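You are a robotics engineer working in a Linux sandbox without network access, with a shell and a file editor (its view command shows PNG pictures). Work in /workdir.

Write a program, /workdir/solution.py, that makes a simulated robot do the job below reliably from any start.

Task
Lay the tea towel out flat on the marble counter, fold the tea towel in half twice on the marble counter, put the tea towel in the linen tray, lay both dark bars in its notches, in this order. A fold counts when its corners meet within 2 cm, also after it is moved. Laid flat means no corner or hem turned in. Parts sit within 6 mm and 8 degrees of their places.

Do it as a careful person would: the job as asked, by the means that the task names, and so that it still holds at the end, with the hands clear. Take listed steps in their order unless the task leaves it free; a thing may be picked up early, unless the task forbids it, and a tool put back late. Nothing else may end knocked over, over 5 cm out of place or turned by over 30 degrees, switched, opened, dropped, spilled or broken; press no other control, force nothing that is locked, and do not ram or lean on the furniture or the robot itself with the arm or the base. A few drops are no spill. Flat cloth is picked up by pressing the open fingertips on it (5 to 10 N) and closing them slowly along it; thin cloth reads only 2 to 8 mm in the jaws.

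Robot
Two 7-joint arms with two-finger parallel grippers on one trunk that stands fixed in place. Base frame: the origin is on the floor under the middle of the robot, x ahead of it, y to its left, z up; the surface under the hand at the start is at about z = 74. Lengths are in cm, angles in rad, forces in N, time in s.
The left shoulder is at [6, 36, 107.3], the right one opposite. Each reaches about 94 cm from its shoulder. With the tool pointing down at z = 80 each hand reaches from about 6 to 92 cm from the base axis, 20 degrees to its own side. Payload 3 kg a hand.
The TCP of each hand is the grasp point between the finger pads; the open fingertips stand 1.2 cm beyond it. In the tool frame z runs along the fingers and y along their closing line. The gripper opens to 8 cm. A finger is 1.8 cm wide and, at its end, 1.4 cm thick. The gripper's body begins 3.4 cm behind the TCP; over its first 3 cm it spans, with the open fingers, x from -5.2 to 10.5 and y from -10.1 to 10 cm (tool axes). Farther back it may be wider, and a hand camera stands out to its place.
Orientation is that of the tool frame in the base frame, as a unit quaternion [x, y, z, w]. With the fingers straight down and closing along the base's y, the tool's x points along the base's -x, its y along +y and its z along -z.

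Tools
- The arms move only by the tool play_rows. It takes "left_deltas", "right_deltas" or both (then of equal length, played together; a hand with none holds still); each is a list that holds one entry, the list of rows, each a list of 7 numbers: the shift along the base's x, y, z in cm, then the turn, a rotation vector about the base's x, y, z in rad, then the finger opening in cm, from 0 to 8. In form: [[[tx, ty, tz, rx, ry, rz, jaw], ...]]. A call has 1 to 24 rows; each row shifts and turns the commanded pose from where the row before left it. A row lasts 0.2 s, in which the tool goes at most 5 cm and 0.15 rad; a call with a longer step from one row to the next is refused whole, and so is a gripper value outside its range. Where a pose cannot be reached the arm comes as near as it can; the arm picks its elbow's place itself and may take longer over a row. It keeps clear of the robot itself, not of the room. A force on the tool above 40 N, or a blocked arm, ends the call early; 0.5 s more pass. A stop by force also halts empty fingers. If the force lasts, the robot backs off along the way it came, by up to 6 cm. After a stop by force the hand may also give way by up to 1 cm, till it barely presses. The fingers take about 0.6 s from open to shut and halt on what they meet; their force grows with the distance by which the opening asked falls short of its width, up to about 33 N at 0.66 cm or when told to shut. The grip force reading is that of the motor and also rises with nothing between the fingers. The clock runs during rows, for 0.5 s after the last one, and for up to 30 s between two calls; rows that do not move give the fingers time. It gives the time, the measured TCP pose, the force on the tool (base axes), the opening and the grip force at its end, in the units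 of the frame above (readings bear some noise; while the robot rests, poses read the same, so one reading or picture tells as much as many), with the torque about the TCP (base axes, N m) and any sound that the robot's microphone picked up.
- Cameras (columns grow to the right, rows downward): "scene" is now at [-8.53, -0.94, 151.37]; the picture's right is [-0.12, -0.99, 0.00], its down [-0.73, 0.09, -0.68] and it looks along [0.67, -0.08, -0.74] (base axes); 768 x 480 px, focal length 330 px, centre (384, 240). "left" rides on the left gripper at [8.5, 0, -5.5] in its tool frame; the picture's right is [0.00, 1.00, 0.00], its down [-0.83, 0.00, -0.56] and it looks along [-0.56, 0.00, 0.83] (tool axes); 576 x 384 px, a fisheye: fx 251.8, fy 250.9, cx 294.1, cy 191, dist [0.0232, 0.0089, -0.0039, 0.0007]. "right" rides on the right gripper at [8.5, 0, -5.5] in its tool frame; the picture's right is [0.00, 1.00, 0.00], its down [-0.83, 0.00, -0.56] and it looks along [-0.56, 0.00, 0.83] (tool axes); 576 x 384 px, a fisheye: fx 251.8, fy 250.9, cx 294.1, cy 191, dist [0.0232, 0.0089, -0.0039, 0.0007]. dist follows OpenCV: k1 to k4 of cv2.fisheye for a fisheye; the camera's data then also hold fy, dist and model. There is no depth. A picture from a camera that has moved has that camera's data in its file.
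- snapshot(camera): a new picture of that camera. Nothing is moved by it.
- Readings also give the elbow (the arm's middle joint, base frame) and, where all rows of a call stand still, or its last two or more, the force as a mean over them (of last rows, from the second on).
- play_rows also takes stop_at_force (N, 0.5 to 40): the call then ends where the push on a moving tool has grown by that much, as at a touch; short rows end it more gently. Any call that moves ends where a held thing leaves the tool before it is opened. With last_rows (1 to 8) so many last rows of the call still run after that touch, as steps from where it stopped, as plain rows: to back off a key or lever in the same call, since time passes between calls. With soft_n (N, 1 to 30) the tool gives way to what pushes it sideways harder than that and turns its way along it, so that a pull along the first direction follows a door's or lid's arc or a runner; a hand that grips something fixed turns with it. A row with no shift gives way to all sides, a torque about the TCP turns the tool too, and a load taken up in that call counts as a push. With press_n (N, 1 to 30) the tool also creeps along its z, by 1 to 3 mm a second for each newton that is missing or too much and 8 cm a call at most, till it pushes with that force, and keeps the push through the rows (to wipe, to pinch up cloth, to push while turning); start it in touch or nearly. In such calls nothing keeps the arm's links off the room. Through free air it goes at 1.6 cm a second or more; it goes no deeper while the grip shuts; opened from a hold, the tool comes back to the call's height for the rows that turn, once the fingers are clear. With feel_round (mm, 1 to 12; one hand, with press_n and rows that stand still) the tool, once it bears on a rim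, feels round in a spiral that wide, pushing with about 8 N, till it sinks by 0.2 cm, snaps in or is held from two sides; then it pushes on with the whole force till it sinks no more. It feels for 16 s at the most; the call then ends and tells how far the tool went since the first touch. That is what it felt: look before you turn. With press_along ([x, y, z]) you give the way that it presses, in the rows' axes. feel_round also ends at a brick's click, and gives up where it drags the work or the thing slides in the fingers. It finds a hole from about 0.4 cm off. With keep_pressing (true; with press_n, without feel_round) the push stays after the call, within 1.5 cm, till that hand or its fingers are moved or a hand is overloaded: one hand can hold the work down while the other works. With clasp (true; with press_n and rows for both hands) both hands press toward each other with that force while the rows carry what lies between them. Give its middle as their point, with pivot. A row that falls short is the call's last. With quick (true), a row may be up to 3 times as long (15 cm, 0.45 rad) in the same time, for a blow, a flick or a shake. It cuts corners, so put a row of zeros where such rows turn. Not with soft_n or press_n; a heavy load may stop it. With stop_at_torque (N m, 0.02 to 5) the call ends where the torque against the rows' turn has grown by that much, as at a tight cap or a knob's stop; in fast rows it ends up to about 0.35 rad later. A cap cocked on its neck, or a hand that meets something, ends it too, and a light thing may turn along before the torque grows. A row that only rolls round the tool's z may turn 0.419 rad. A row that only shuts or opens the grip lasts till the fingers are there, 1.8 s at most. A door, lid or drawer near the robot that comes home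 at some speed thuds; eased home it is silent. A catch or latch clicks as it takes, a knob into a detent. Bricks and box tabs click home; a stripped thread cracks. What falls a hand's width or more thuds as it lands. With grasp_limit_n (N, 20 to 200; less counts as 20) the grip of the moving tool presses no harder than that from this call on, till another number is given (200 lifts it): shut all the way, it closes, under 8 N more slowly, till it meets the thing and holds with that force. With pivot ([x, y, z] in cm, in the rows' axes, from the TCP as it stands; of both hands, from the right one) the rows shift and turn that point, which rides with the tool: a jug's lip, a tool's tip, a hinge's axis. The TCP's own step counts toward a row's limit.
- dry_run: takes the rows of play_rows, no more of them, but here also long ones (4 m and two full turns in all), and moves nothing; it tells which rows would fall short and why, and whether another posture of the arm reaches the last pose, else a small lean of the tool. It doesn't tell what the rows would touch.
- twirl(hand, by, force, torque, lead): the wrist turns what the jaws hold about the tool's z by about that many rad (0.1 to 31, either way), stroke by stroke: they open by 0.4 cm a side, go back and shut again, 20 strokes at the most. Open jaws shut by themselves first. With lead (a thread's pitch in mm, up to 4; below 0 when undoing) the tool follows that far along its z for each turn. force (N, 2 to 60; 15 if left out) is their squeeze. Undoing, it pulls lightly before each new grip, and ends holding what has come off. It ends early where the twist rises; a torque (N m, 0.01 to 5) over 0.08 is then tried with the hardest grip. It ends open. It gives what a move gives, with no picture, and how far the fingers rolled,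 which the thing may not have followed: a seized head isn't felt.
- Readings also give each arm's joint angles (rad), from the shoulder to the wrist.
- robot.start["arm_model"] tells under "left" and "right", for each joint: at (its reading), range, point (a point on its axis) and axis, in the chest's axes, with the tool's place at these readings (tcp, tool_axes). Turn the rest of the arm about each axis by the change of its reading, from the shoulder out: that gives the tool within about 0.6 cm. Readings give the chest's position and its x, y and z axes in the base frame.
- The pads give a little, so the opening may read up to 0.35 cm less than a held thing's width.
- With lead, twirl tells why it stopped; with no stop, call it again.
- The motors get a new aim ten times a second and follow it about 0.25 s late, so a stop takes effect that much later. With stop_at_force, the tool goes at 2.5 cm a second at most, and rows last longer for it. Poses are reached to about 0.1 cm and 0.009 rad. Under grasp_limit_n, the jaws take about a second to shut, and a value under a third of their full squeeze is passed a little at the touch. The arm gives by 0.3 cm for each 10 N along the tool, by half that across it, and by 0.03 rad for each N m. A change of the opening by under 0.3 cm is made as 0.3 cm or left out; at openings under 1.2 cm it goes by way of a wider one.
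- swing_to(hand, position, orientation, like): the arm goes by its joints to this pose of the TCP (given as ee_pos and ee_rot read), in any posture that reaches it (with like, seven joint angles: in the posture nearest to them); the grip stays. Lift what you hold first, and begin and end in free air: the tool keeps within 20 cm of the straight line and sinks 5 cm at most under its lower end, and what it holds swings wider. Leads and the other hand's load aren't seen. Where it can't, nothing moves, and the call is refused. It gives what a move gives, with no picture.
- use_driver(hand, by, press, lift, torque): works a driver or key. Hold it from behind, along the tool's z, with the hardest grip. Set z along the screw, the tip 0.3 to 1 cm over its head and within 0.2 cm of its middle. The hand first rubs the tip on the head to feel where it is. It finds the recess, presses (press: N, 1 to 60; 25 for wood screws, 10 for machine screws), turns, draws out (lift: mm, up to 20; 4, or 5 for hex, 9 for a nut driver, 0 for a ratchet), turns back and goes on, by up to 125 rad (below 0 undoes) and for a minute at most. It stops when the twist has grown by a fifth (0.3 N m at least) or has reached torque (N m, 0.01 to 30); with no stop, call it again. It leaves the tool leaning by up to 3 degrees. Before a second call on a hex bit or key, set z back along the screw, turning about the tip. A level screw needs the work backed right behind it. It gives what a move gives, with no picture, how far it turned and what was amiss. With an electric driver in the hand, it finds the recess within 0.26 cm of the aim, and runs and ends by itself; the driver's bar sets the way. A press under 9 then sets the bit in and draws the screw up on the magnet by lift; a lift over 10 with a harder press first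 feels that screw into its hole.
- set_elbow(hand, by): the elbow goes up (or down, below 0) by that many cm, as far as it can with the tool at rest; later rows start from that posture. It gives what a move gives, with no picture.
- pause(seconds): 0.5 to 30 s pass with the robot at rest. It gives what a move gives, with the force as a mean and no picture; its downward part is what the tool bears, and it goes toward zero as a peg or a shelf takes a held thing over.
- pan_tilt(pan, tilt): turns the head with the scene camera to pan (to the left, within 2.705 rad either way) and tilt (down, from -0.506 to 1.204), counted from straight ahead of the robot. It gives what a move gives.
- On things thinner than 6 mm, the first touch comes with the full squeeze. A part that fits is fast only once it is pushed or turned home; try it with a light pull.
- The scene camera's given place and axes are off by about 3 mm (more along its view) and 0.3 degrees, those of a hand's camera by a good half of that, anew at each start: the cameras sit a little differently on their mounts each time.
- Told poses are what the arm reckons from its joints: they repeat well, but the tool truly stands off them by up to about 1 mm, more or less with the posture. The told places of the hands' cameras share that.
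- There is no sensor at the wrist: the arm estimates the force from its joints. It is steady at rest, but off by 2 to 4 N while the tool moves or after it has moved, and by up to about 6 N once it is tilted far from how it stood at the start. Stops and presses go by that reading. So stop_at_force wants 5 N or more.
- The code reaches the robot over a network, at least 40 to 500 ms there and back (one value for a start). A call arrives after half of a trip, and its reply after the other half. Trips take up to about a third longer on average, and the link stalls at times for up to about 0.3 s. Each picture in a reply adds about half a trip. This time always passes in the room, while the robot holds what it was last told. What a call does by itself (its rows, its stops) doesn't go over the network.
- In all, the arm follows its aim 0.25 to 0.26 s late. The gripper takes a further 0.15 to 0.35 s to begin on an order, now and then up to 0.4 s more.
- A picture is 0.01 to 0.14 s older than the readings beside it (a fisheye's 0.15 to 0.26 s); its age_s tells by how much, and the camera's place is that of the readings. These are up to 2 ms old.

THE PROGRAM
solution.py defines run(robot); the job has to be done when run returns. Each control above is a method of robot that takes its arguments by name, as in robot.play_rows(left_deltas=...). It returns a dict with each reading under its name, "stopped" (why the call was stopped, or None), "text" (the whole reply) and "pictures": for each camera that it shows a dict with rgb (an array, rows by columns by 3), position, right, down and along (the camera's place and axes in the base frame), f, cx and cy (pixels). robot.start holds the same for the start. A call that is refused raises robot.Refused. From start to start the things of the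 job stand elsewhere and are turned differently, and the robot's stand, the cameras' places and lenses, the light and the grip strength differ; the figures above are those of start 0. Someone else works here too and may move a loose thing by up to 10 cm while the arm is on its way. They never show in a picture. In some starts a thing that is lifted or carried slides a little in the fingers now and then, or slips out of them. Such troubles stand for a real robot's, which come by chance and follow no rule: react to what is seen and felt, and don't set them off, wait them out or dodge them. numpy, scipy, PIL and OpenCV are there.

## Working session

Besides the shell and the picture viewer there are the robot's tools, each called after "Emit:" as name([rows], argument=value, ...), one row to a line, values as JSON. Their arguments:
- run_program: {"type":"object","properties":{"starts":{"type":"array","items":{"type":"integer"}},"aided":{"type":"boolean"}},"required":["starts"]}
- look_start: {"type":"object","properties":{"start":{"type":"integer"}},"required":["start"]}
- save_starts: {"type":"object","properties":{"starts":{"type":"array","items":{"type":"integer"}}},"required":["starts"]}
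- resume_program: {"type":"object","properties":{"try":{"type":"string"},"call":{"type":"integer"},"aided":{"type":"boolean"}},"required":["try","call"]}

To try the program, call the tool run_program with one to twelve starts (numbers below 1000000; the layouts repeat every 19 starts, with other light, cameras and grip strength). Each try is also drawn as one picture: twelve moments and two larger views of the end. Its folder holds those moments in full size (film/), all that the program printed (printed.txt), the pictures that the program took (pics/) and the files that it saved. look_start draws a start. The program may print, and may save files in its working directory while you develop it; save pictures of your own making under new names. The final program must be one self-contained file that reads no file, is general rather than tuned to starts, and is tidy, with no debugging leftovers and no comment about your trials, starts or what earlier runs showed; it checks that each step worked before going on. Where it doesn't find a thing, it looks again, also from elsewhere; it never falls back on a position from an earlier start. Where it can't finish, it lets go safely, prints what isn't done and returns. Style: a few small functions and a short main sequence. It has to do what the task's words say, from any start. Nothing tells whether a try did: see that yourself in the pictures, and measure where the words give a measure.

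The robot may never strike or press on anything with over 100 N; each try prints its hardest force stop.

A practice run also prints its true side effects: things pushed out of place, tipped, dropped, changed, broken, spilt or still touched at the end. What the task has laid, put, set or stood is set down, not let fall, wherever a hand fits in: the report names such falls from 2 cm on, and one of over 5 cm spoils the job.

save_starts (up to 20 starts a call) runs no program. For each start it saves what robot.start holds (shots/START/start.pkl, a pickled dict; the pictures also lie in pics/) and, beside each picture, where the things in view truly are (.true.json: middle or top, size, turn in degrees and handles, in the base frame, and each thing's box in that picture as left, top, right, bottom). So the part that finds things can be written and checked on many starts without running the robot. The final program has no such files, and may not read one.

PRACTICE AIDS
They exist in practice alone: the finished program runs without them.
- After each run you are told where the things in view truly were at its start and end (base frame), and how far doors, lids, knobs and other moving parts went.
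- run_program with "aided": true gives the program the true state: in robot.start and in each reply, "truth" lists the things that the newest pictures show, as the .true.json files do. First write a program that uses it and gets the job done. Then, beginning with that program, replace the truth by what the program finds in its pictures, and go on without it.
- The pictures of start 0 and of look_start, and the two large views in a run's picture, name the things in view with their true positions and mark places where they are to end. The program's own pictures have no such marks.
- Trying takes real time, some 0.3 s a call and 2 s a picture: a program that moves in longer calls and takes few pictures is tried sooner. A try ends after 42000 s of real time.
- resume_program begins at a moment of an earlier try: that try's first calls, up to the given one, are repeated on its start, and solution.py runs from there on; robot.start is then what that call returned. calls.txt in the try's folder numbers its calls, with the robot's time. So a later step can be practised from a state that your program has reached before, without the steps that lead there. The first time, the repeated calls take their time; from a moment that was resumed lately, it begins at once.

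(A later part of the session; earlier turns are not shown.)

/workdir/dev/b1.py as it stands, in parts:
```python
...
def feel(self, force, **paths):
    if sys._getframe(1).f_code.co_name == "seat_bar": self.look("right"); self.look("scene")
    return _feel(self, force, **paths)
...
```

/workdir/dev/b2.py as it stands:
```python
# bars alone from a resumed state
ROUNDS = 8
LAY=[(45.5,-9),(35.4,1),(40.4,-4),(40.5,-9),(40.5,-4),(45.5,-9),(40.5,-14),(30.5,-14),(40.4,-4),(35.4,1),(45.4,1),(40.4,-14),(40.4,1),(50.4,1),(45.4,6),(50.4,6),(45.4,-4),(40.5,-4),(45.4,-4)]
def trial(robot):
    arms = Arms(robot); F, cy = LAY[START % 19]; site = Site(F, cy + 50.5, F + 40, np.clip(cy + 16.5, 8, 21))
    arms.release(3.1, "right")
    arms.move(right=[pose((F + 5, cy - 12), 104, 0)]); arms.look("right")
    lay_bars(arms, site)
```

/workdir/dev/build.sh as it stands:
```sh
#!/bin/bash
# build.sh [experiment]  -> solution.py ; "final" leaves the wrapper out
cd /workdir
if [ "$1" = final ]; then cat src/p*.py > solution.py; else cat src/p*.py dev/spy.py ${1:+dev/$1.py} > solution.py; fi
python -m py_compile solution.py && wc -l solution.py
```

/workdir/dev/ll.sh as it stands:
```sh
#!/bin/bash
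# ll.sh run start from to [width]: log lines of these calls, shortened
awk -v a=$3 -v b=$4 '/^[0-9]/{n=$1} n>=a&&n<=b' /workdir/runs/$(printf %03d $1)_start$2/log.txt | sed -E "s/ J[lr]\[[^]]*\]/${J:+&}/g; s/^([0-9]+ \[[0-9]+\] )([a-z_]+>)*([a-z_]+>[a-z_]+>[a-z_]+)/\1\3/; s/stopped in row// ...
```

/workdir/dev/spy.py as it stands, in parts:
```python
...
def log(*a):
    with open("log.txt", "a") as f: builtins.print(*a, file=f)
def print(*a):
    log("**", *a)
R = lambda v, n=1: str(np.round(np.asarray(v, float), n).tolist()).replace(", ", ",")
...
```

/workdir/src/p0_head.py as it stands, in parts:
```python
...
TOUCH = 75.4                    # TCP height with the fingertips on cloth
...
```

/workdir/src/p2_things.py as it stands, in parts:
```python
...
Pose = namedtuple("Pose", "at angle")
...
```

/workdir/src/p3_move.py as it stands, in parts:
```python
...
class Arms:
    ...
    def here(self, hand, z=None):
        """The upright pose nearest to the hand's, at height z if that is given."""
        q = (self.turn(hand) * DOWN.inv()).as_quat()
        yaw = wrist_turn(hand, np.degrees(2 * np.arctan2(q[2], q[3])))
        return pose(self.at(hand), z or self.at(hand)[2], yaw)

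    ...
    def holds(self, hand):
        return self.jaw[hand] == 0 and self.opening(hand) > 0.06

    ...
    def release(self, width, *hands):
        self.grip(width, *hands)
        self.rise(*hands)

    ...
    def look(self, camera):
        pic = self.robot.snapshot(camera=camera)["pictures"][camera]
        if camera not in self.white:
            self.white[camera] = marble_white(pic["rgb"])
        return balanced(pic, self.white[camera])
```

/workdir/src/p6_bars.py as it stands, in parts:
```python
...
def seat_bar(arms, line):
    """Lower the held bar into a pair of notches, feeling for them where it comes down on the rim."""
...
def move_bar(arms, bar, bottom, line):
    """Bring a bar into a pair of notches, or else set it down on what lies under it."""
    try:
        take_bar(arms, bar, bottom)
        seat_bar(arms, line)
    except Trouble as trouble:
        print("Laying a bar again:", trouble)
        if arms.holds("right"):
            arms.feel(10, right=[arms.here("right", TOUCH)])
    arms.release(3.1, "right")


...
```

```bash
cd /workdir && for d in runs/093_*; do mkdir -p keep/$(basename $d); cp -r $d/pics keep/$(basename $d)/; done; dev/ll.sh 93 549 1 70 170 | sed -e 's/\[74.2,-42.0,78.0,-90.0,0.0\]//'; ls runs/093_start549/pics
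```

```text
1 [68] release>grip>shift R[60.1,-39.4,88.0] F[0,0,0] o3.1
      T [[44.4,31.5,74.1],[56.0,22.7,74.1],[70.5,32.5,74.1],[65.5,33.4,78.6]] 0.22 81.1
      B  [55.7,-32.4,79.1,92.0,17.0]
      Y [68.3,-42.0,76.3,-90.0]
2 [69] release>rise>move R[60.1,-39.4,88.0] F[-1,0,-1] o3.1
3 [72] move R[45.6,-16.0,103.9] F[-1,1,1] o3.1
4 [0] look right
5 [75] lay_bars>see_tray>move R[51.4,-39.5,105.9] F[-2,0,1] o8.0
6 [0] lay_bars>see_tray>look right
   find_boxes (28.0, 22.8) 74.0 [68.01,-42.24,0.07]
   find_boxes (24.4, 1.6) 74.0 [57.23,-28.47,85.82] [76.18,-41.31,89.84]
   find_boxes (24.4, 1.6) 77.3 [55.69,-30.79,84.98]
7 [79] underside>grip>shift R[51.4,-39.6,106.0] F[-2,1,1] o0.0
8 [82] fetch_bar>underside>move R[55.8,-30.7,83.0] F[-2,0,1] o0.0
9 [84] fetch_bar>underside>feel R[55.8,-30.7,81.4] F[-1,1,2] o0.0 STOP  6 (right hand): the force on the tool changed by as muc
      B  [55.7,-32.8,79.4,92.0,0.0]
10 [85] underside>rise>move R[55.6,-30.7,88.0] F[-2,-1,-1] o0.0
      B  [55.7,-33.1,78.9,95.0,16.0]
11 [87] fetch_bar>mend_bar>move R[55.3,-35.9,104.1] F[0,-1,0] o8.0
12 [0] fetch_bar>mend_bar>look right
   find_boxes (24.4, 1.6) 78.43 [73.27,-43.27,89.78] [55.74,-32.18,93.83]
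13 [89] move_bar>take_bar>move R[55.6,-32.1,82.9] F[-1,0,1] o3.08
14 [91] move_bar>take_bar>feel R[55.8,-32.2,79.9] F[-1,0,0] o3.08
15 [92] take_bar>grip>shift R[55.8,-32.2,79.9] F[-1,0,0] o1.54
      B  [55.9,-33.1,78.9,94.0,16.0]
16 [94] move_bar>take_bar>move R[55.6,-32.2,85.9] F[-1,0,0] o1.54
      B  [55.7,-33.1,84.9,94.0,16.0]
17 [96] move_bar>seat_bar>move R[62.1,-42.3,81.4] F[-1,0,1] o1.54
      B  [62.1,-43.2,80.4,91.0,13.0]
18 [98] move_bar>seat_bar>feel R[62.0,-42.1,79.3] F[0,0,1] o1.54 STOP  6 (right hand): the force on the tool changed by as muc
      B [74.1,-42.0,78.0,-90.0,0.0] [62.0,-43.1,78.6,90.0,3.0]
      Y [68.2,-42.0,76.3,-90.0]
19 [100] move_bar>seat_bar>press R[62.0,-42.2,78.6] F[-2,-1,6] o1.54
      B [74.0,-42.0,78.0,-90.0,0.0] [62.0,-43.2,78.0,90.0,0.0]
      Y [68.1,-42.0,76.3,-90.0]
20 [102] release>grip>shift R[62.0,-42.2,78.5] F[-2,0,0] o3.14
21 [104] release>rise>move R[62.0,-42.2,87.9] F[-1,0,1] o3.14
22 [108] lay_bars>see_tray>move R[51.6,-39.5,106.2] F[-1,-1,0] o8.0
23 [0] lay_bars>see_tray>look right
   find_boxes (28.0, 22.8) 74.0 [67.69,-42.27,0.03]
24 [110] lay_bars><genexpr>>sits_well>underside>grip>shift R[51.6,-39.5,106.2] F[-1,-1,0] o0.0
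25 [113] lay_bars><genexpr>>sits_well>underside>move R[73.7,-42.2,83.0] F[-1,0,1] o0.0
26 [116] lay_bars><genexpr>>sits_well>underside>feel R[73.7,-42.2,80.0] F[-1,0,1] o0.0 STOP  9 (right hand): the force on the tool changed by as muc
      B [74.1,-42.0,78.0,-90.0,0.0] [62.0,-43.2,78.0,90.0,0.0]
27 [117] lay_bars><genexpr>>sits_well>underside>rise>move R[73.6,-42.2,88.0] F[-1,0,-1] o0.0
28 [120] lay_bars><genexpr>>sits_well>move R[76.8,-42.2,90.0] F[-1,0,0] o7.96
29 [0] lay_bars><genexpr>>sits_well>look right
   bar_shift 0.03
30 [122] lay_bars><genexpr>>sits_well>underside>grip>shift R[76.8,-42.2,89.9] F[-1,0,0] o0.0
31 [125] lay_bars><genexpr>>sits_well>underside>move R[61.7,-42.4,83.0] F[0,-1,0] o0.0
32 [128] lay_bars><genexpr>>sits_well>underside>feel R[61.7,-42.3,80.0] F[0,0,0] o0.0 STOP  8 (right hand): the force on the tool changed by as muc
33 [129] lay_bars><genexpr>>sits_well>underside>rise>move R[61.6,-42.3,87.9] F[-1,-2,0] o0.0
34 [132] lay_bars><genexpr>>sits_well>move R[64.8,-42.3,90.1] F[0,1,0] o8.0
35 [0] lay_bars><genexpr>>sits_well>look right
   bar_shift -1.15
36 [135] lay_bars><genexpr>>sits_well>move_bar>take_bar>move R[61.7,-43.3,81.9] F[-1,0,2] o3.08
37 [137] lay_bars><genexpr>>sits_well>move_bar>take_bar>feel R[61.6,-43.4,78.6] F[-1,-1,1] o3.08
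38 [139] lay_bars><genexpr>>sits_well>move_bar>take_bar>grip>shift R[61.6,-43.4,78.6] F[-2,0,3] o1.54
      B [73.6,-42.0,78.0,-90.0,0.0] [61.6,-43.2,78.0,90.0,0.0]
      Y [67.6,-42.0,76.3,-90.0]
39 [140] lay_bars><genexpr>>sits_well>move_bar>take_bar>move R[61.7,-43.5,84.8] F[-2,0,0] o1.54
      B [73.6,-42.0,78.0,-90.0,0.0] [61.7,-43.3,84.2,90.0,0.0]
40 [141] lay_bars><genexpr>>sits_well>move_bar>seat_bar>move R[61.8,-42.2,81.3] F[-1,0,0] o1.54
      B [73.6,-42.0,78.0,-90.0,0.0] [61.8,-42.0,80.6,90.0,0.0]
41 [144] lay_bars><genexpr>>sits_well>move_bar>seat_bar>feel R[61.7,-42.2,78.6] F[-2,0,0] o1.54 STOP  7 (right hand): the force on the tool changed by as muc
      B [73.6,-42.0,78.0,-90.0,0.0] [61.7,-42.1,78.0,90.0,0.0]
42 [145] lay_bars><genexpr>>sits_well>move_bar>release>grip>shift R[61.7,-42.3,78.6] F[-2,0,0] o3.14
43 [146] lay_bars><genexpr>>sits_well>move_bar>release>rise>move R[61.6,-42.3,88.0] F[-2,0,1] o3.14
44 [149] lay_bars>see_tray>move R[51.6,-39.5,106.1] F[-2,0,0] o7.98
45 [0] lay_bars>see_tray>look right
   find_boxes (28.0, 22.8) 74.0 [67.25,-42.25,0.09]
46 [152] lay_bars><genexpr>>sits_well>underside>grip>shift R[51.6,-39.5,106.1] F[-1,0,1] o0.0
47 [155] lay_bars><genexpr>>sits_well>underside>move R[73.2,-42.3,83.1] F[-2,1,1] o0.0
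48 [157] lay_bars><genexpr>>sits_well>underside>feel R[73.3,-42.3,80.0] F[-1,0,0] o0.0 STOP  9 (right hand): the force on the tool changed by as muc
      B [73.7,-42.0,78.0,-90.0,0.0] [61.7,-42.1,78.0,90.0,0.0]
49 [158] lay_bars><genexpr>>sits_well>underside>rise>move R[73.2,-42.2,88.0] F[0,-2,-1] o0.0
50 [162] lay_bars><genexpr>>sits_well>move R[76.3,-42.3,90.0] F[-2,0,-1] o8.0
51 [0] lay_bars><genexpr>>sits_well>look right
   bar_shift 0.05
52 [164] lay_bars><genexpr>>sits_well>underside>grip>shift R[76.3,-42.3,90.0] F[-2,0,0] o0.0
53 [167] lay_bars><genexpr>>sits_well>underside>move R[61.2,-42.3,83.0] F[-1,-1,0] o0.0
54 [169] lay_bars><genexpr>>sits_well>underside>feel R[61.2,-42.3,80.0] F[0,0,1] o0.0 STOP  8 (right hand): the force on the tool changed by as muc
55 [170] lay_bars><genexpr>>sits_well>underside>rise>move R[61.2,-42.3,88.0] F[-2,-2,-1] o0.0
56 [173] lay_bars><genexpr>>sits_well>move R[64.2,-42.3,90.1] F[-2,-1,0] o8.0
57 [0] lay_bars><genexpr>>sits_well>look right
   bar_shift -0.03
061_right.json
061_right.png
064_right.json
064_right.png
071_right.json
071_right.png
086_right.json
086_right.png
094_right.json
094_right.png
101_right.json
101_right.png
113_right.json
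113_right.png
121_right.json
121_right.png
128_right.json
128_right.png
```

```bash
cd /workdir && cat runs/090_start541/printed.txt; sed -n 118,185p runs/090_start541/calls.txt | awk '{printf "%s:%s:%s  ", $1,$2,$4} END {print ""}'; ls keep/090_start541/pics | grep png | tail -25 | tr '\n' ' '; grep -n "def check_stowed" -A16 src/p5_fold.py; grep -n "def stow_towel" -A30 src/p5_fold.py
```

```text
Laying a bar again: the bar does not find the notches
Looking at the bars again: a bar does not show
Looking at the bars again: a bar does not show
Looking at the bars again: a bar does not show
Looking at the bars again: a bar does not show
Looking at the bars again: a bar does not show
Looking at the bars again: a bar does not show
Looking at the bars again: a bar does not show
Looking at the bars again: a bar does not show
Looking at the bars again: a bar does not show
Looking at the bars again: a bar does not show
Looking at the bars again: a bar does not show
Looking at the bars again: a bar does not show
Looking at the bars again: a bar does not show
Looking at the bars again: a bar does not show
Looking at the bars again: a bar does not show
Looking at the bars again: a bar does not show
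Looking at the bars again: a bar does not show
Looking at the bars again: a bar does not show
Looking at the bars again: a bar does not show
Looking at the bars again: a bar does not show
Looking at the bars again: a bar does not show
Looking at the bars again: a bar does not show
Looking at the bars again: a bar does not show
Looking at the bars again: a bar does not show
Looking at the bars again: a bar does not show
Looking at the bars again: a bar does not show
Not done: the bars are not both in their notches
118:256.7:play_rows  119:258.0:play_rows  120:259.7:play_rows  121:261.8:play_rows  122:262.0:snapshot  123:264.4:play_rows  124:264.6:snapshot  125:266.1:play_rows  126:268.0:play_rows  127:269.1:play_rows  128:271.2:play_rows  129:272.7:play_rows  130:274.2:play_rows  131:276.3:play_rows  132:276.5:snapshot  133:279.2:play_rows  134:279.4:snapshot  135:282.8:play_rows  136:285.1:play_rows  137:286.6:play_rows  138:287.9:play_rows  139:291.2:play_rows  140:293.3:play_rows  141:296.7:play_rows  142:297.4:play_rows  143:298.7:play_rows  144:300.0:play_rows  145:303.1:play_rows  146:303.3:snapshot  147:305.9:play_rows  148:306.0:snapshot  149:309.5:play_rows  150:311.8:play_rows  151:313.1:play_rows  152:314.4:play_rows  153:317.3:play_rows  154:319.5:play_rows  155:320.8:play_rows  156:322.1:play_rows  157:325.1:play_rows  158:325.3:snapshot  159:327.1:play_rows  160:327.3:snapshot  161:329.1:play_rows  162:329.3:snapshot  163:331.4:play_rows  164:331.6:snapshot  165:334.0:play_rows  166:334.2:snapshot  167:337.1:play_rows  168:337.3:snapshot  169:340.0:play_rows  170:340.2:snapshot  171:342.9:play_rows  172:343.1:snapshot  173:346.4:play_rows  174:346.6:snapshot  175:349.6:play_rows  176:349.8:snapshot  177:352.5:play_rows  178:352.7:snapshot  179:355.5:play_rows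  180:355.7:snapshot  181:358.3:play_rows  182:358.5:snapshot  183:360.6:play_rows  184:360.8:snapshot  185:363.5:play_rows  
195_right.png 197_right.png 199_right.png 201_right.png 203_right.png 205_right.png 207_right.png 210_right.png 212_right.png 214_right.png 216_right.png 218_right.png 220_right.png 222_right.png 225_right.png 227_right.png 229_right.png 231_right.png 233_right.png 235_right.png 237_right.png 240_right.png 242_right.png 244_right.png 246_right.png 176:def check_stowed(arms, site):
177-    """Make sure that the towel lies neatly folded in the tray, and pat its corners down."""
178-    tray, _ = see_tray(arms, site)
179-    cloth, quad = see_pack(arms, site, "right", tray.at - (2, 0), way(tray.angle), TOP + 1.5)
180-    if np.linalg.norm(quad.mean(0) - tray.at) > 3.5 or fit_pack(cloth, quad).misfit > 0.09:
181-        raise Trouble("the towel does not lie neatly in the tray")
182-    pat(arms, "right", quad, TOP + 1.1)
183-
184-
185-def stow_towel(arms, site):
186-    """Spread the towel, fold it twice and put it in the tray, starting over where a step goes wrong."""
187-    for done in arms.attempts(TRIES):
188-        try:
189-            sheet = spread(arms, site)
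190-            fold_once(arms, site, sheet)
191-            if fold_again(arms, site, sheet.reds, 1.75 + 0.05 * done):
192-                put_in_tray(arms, site)
185:def stow_towel(arms, site):
186-    """Spread the towel, fold it twice and put it in the tray, starting over where a step goes wrong."""
187-    for done in arms.attempts(TRIES):
188-        try:
189-            sheet = spread(arms, site)
190-            fold_once(arms, site, sheet)
191-            if fold_again(arms, site, sheet.reds, 1.75 + 0.05 * done):
192-                put_in_tray(arms, site)
193-                return check_stowed(arms, site)
194-            print("Opening the towel again: its corners do not meet")
195-            unfold(arms, site, sheet.reds)
196-        except Trouble as trouble:
197-            print("Starting over with the towel:", trouble)
198-            put_down(arms, site)
199-    raise Trouble("the towel is not folded and in the tray, and no bar is laid")
```

```bash
cd /workdir && python3 - <<'E'
s=open('dev/b2.py').read()
s=s.replace('''    arms.release(3.1, "right")
''','''    arms.jaw["right"] = 0; arms.look("right"); arms.look("scene"); h = arms.here("right"); log("here", R(h))
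    try: seat_bar(arms, Pose(h[:2], h[3]))
    except Trouble as t:
        print(t)
        if arms.holds("right"): arms.feel(10, right=[arms.here("right", TOUCH)])
    arms.look("right"); arms.look("scene"); arms.white = {}
    arms.release(3.1, "right")
''')
open('dev/b3.py','w').write(s)
E
dev/build.sh b3; grep -n "def seat_bar" -A36 old/src_090/p6_bars.py
```

```text
1538 solution.py
28:def seat_bar(arms, line):
29-    """Lower the held bar into a pair of notches, feeling for them where it comes down on the rim."""
30-    seated, clear = NOTCH_FLOOR + GRIP_HEIGHT, RIM + GRIP_HEIGHT + 1.2
31-    wiggle = [[*way(line.angle + 90) * 0.15 * x, 0, 0, 0, 0.02 * turn, 0]
32-              for x, turn in ((1, 0), (-2, 0), (1, 0), (0, 1), (0, -1), (0, -1), (0, 1))]
33-    for miss in (0, 0.35, -0.35, 0.7, -0.7, 0):
34-        spot = over_bar(line._replace(at=line.at + miss * way(line.angle - 90)), clear)
35-        height = max(clear, arms.at("right")[2])
36-        arms.move(step=3, right=[arms.here("right", height), raised(spot, height), spot])
37-        if not arms.feel(6, right=[raised(spot, seated - 0.8)]):
38-            break
39-        if arms.at("right")[2] > seated + 0.35:
40-            arms.press(5, right=wiggle)
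41-        if arms.at("right")[2] < seated + 0.35:
42-            return
43-    raise Trouble("the bar does not find the notches")
44-
45-
46-def move_bar(arms, bar, bottom, line):
47-    """Bring a bar into a pair of notches, or else set it back down."""
48-    try:
49-        bar = take_bar(arms, bar, bottom)
50-        seat_bar(arms, line)
51-    except Trouble as trouble:
52-        print("Laying a bar again:", trouble)
53-        if arms.holds("right"):
54-            with suppress(Trouble):
55-                arms.move(step=3, right=[arms.here("right", 82), over_bar(bar, 82)])
56-                arms.feel(6, right=[over_bar(bar, bottom + GRIP_HEIGHT - 0.5)])
57-    arms.release(3.1, "right")
58-
59-
60-def fetch_bar(arms, site, pic, tray, line):
61-    """Bring a bar that lies in no notch toward the given ones: one that fell into the tray, or the nearest loose one."""
62-    filled = [notches for notches in notch_lines(tray) if bar_lies_in(pic, notches)]
63-    loose = [bar for bar in find_boxes(pic, site, bar_box(TOP)) if outside(bar.at, tray, TRAY) > 0
64-             and all(abs((bar.at - notches.at) @ way(tray.angle)) > 5 for notches in filled)]
```

Emit:
resume_program(try="090_start541", call=139, aided=true)

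```text
start 541: the program ran to its end; ended at 459 s after 95 calls; force stops 0; side effects: none; picture: runs/094_start541/film.png
truly, at the start (base frame, cm): tea towel middle [51.8, 35.2, 76.2], its own corners [[35.4, 32.4, 74.1], [49.0, 28.6, 74.1], [62.5, 42.7, 74.1], [57.3, 38.6, 77.5]], 21% lying open; marble counter top [64.9, 1.0, 74.0], turned 90.0 degrees; linen tray top [63.5, -37.0, 74.8], turned -90.0 degrees; dark bar middle [39.1, -29.6, 74.8], turned -92.0 degrees; dark bar middle [45.3, -44.2, 74.8], turned -96.0 degrees; mailer leaflet middle [77.1, 3.1, 88.7], turned -77.0 degrees; linen tray middle [63.5, -37.0, 76.3], turned -90.0 degrees; pusher block middle [64.0, 57.5, 75.8], turned -90.0 degrees; thick washer middle [56.5, 58.5, 74.4], turned -90.0 degrees; grounds drawer middle [46.4, -62.8, 76.3], turned -90.0 degrees; wing nut middle [45.0, 57.5, 75.2], turned -120.0 degrees
truly, at the end (base frame, cm): tea towel middle [63.2, -37.8, 75.1], its own corners [[52.7, -28.5, 75.6], [53.1, -28.4, 75.5], [53.0, -28.4, 74.9], [53.8, -28.5, 76.1]], 26% lying open; marble counter top [64.9, 1.0, 74.0], turned 90.0 degrees; linen tray top [63.7, -36.9, 74.8], turned -90.0 degrees; dark bar middle [69.7, -37.0, 78.0], turned -90.0 degrees; dark bar middle [57.8, -36.9, 78.0], turned -90.0 degrees; linen tray middle [63.7, -36.9, 76.3], turned -90.0 degrees; hopper lid middle [70.5, -58.3, 74.7], turned -90.0 degrees; copper hopper middle [60.5, -62.8, 76.3], turned -90.0 degrees; wing nut middle [45.0, 57.5, 75.2], turned -120.0 degrees; grounds drawer middle [46.4, -62.8, 76.3], turned -90.0 degrees; thick washer middle [56.5, 58.5, 74.4], turned -90.0 degrees; wing nut middle [49.5, 64.5, 75.2], turned -70.0 degrees;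 ring burr middle [69.5, -68.3, 75.1], turned -20.0 degrees; pusher block middle [64.0, 57.5, 75.8], turned -90.0 degrees; thick washer middle [57.5, 65.0, 74.4], turned -90.0 degrees; follower disc middle [68.0, 65.0, 75.8], turned -90.0 degrees
truly, parts that move: blue mailer front wall turns from 90 (shut) to 0 (open) degrees: 0 at the start, 0 to 0 on the way, 0 at the end; blue mailer right front ear turns from 90 (shut) to 0 (open) degrees: -0 at the start, -0 to -0 on the way, -0 at the end; blue mailer right outer wall turns from 90 (shut) to 0 (open) degrees: -0 at the start, -0 to -0 on the way, -0 at the end; blue mailer right wall top turns from 90 (shut) to 0 (open) degrees: -0 at the start, -0 to -0 on the way, -0 at the end; blue mailer right inner wall turns from 90 (shut) to 0 (open) degrees: -0 at the start, -0 to -0 on the way, -0 at the end
```

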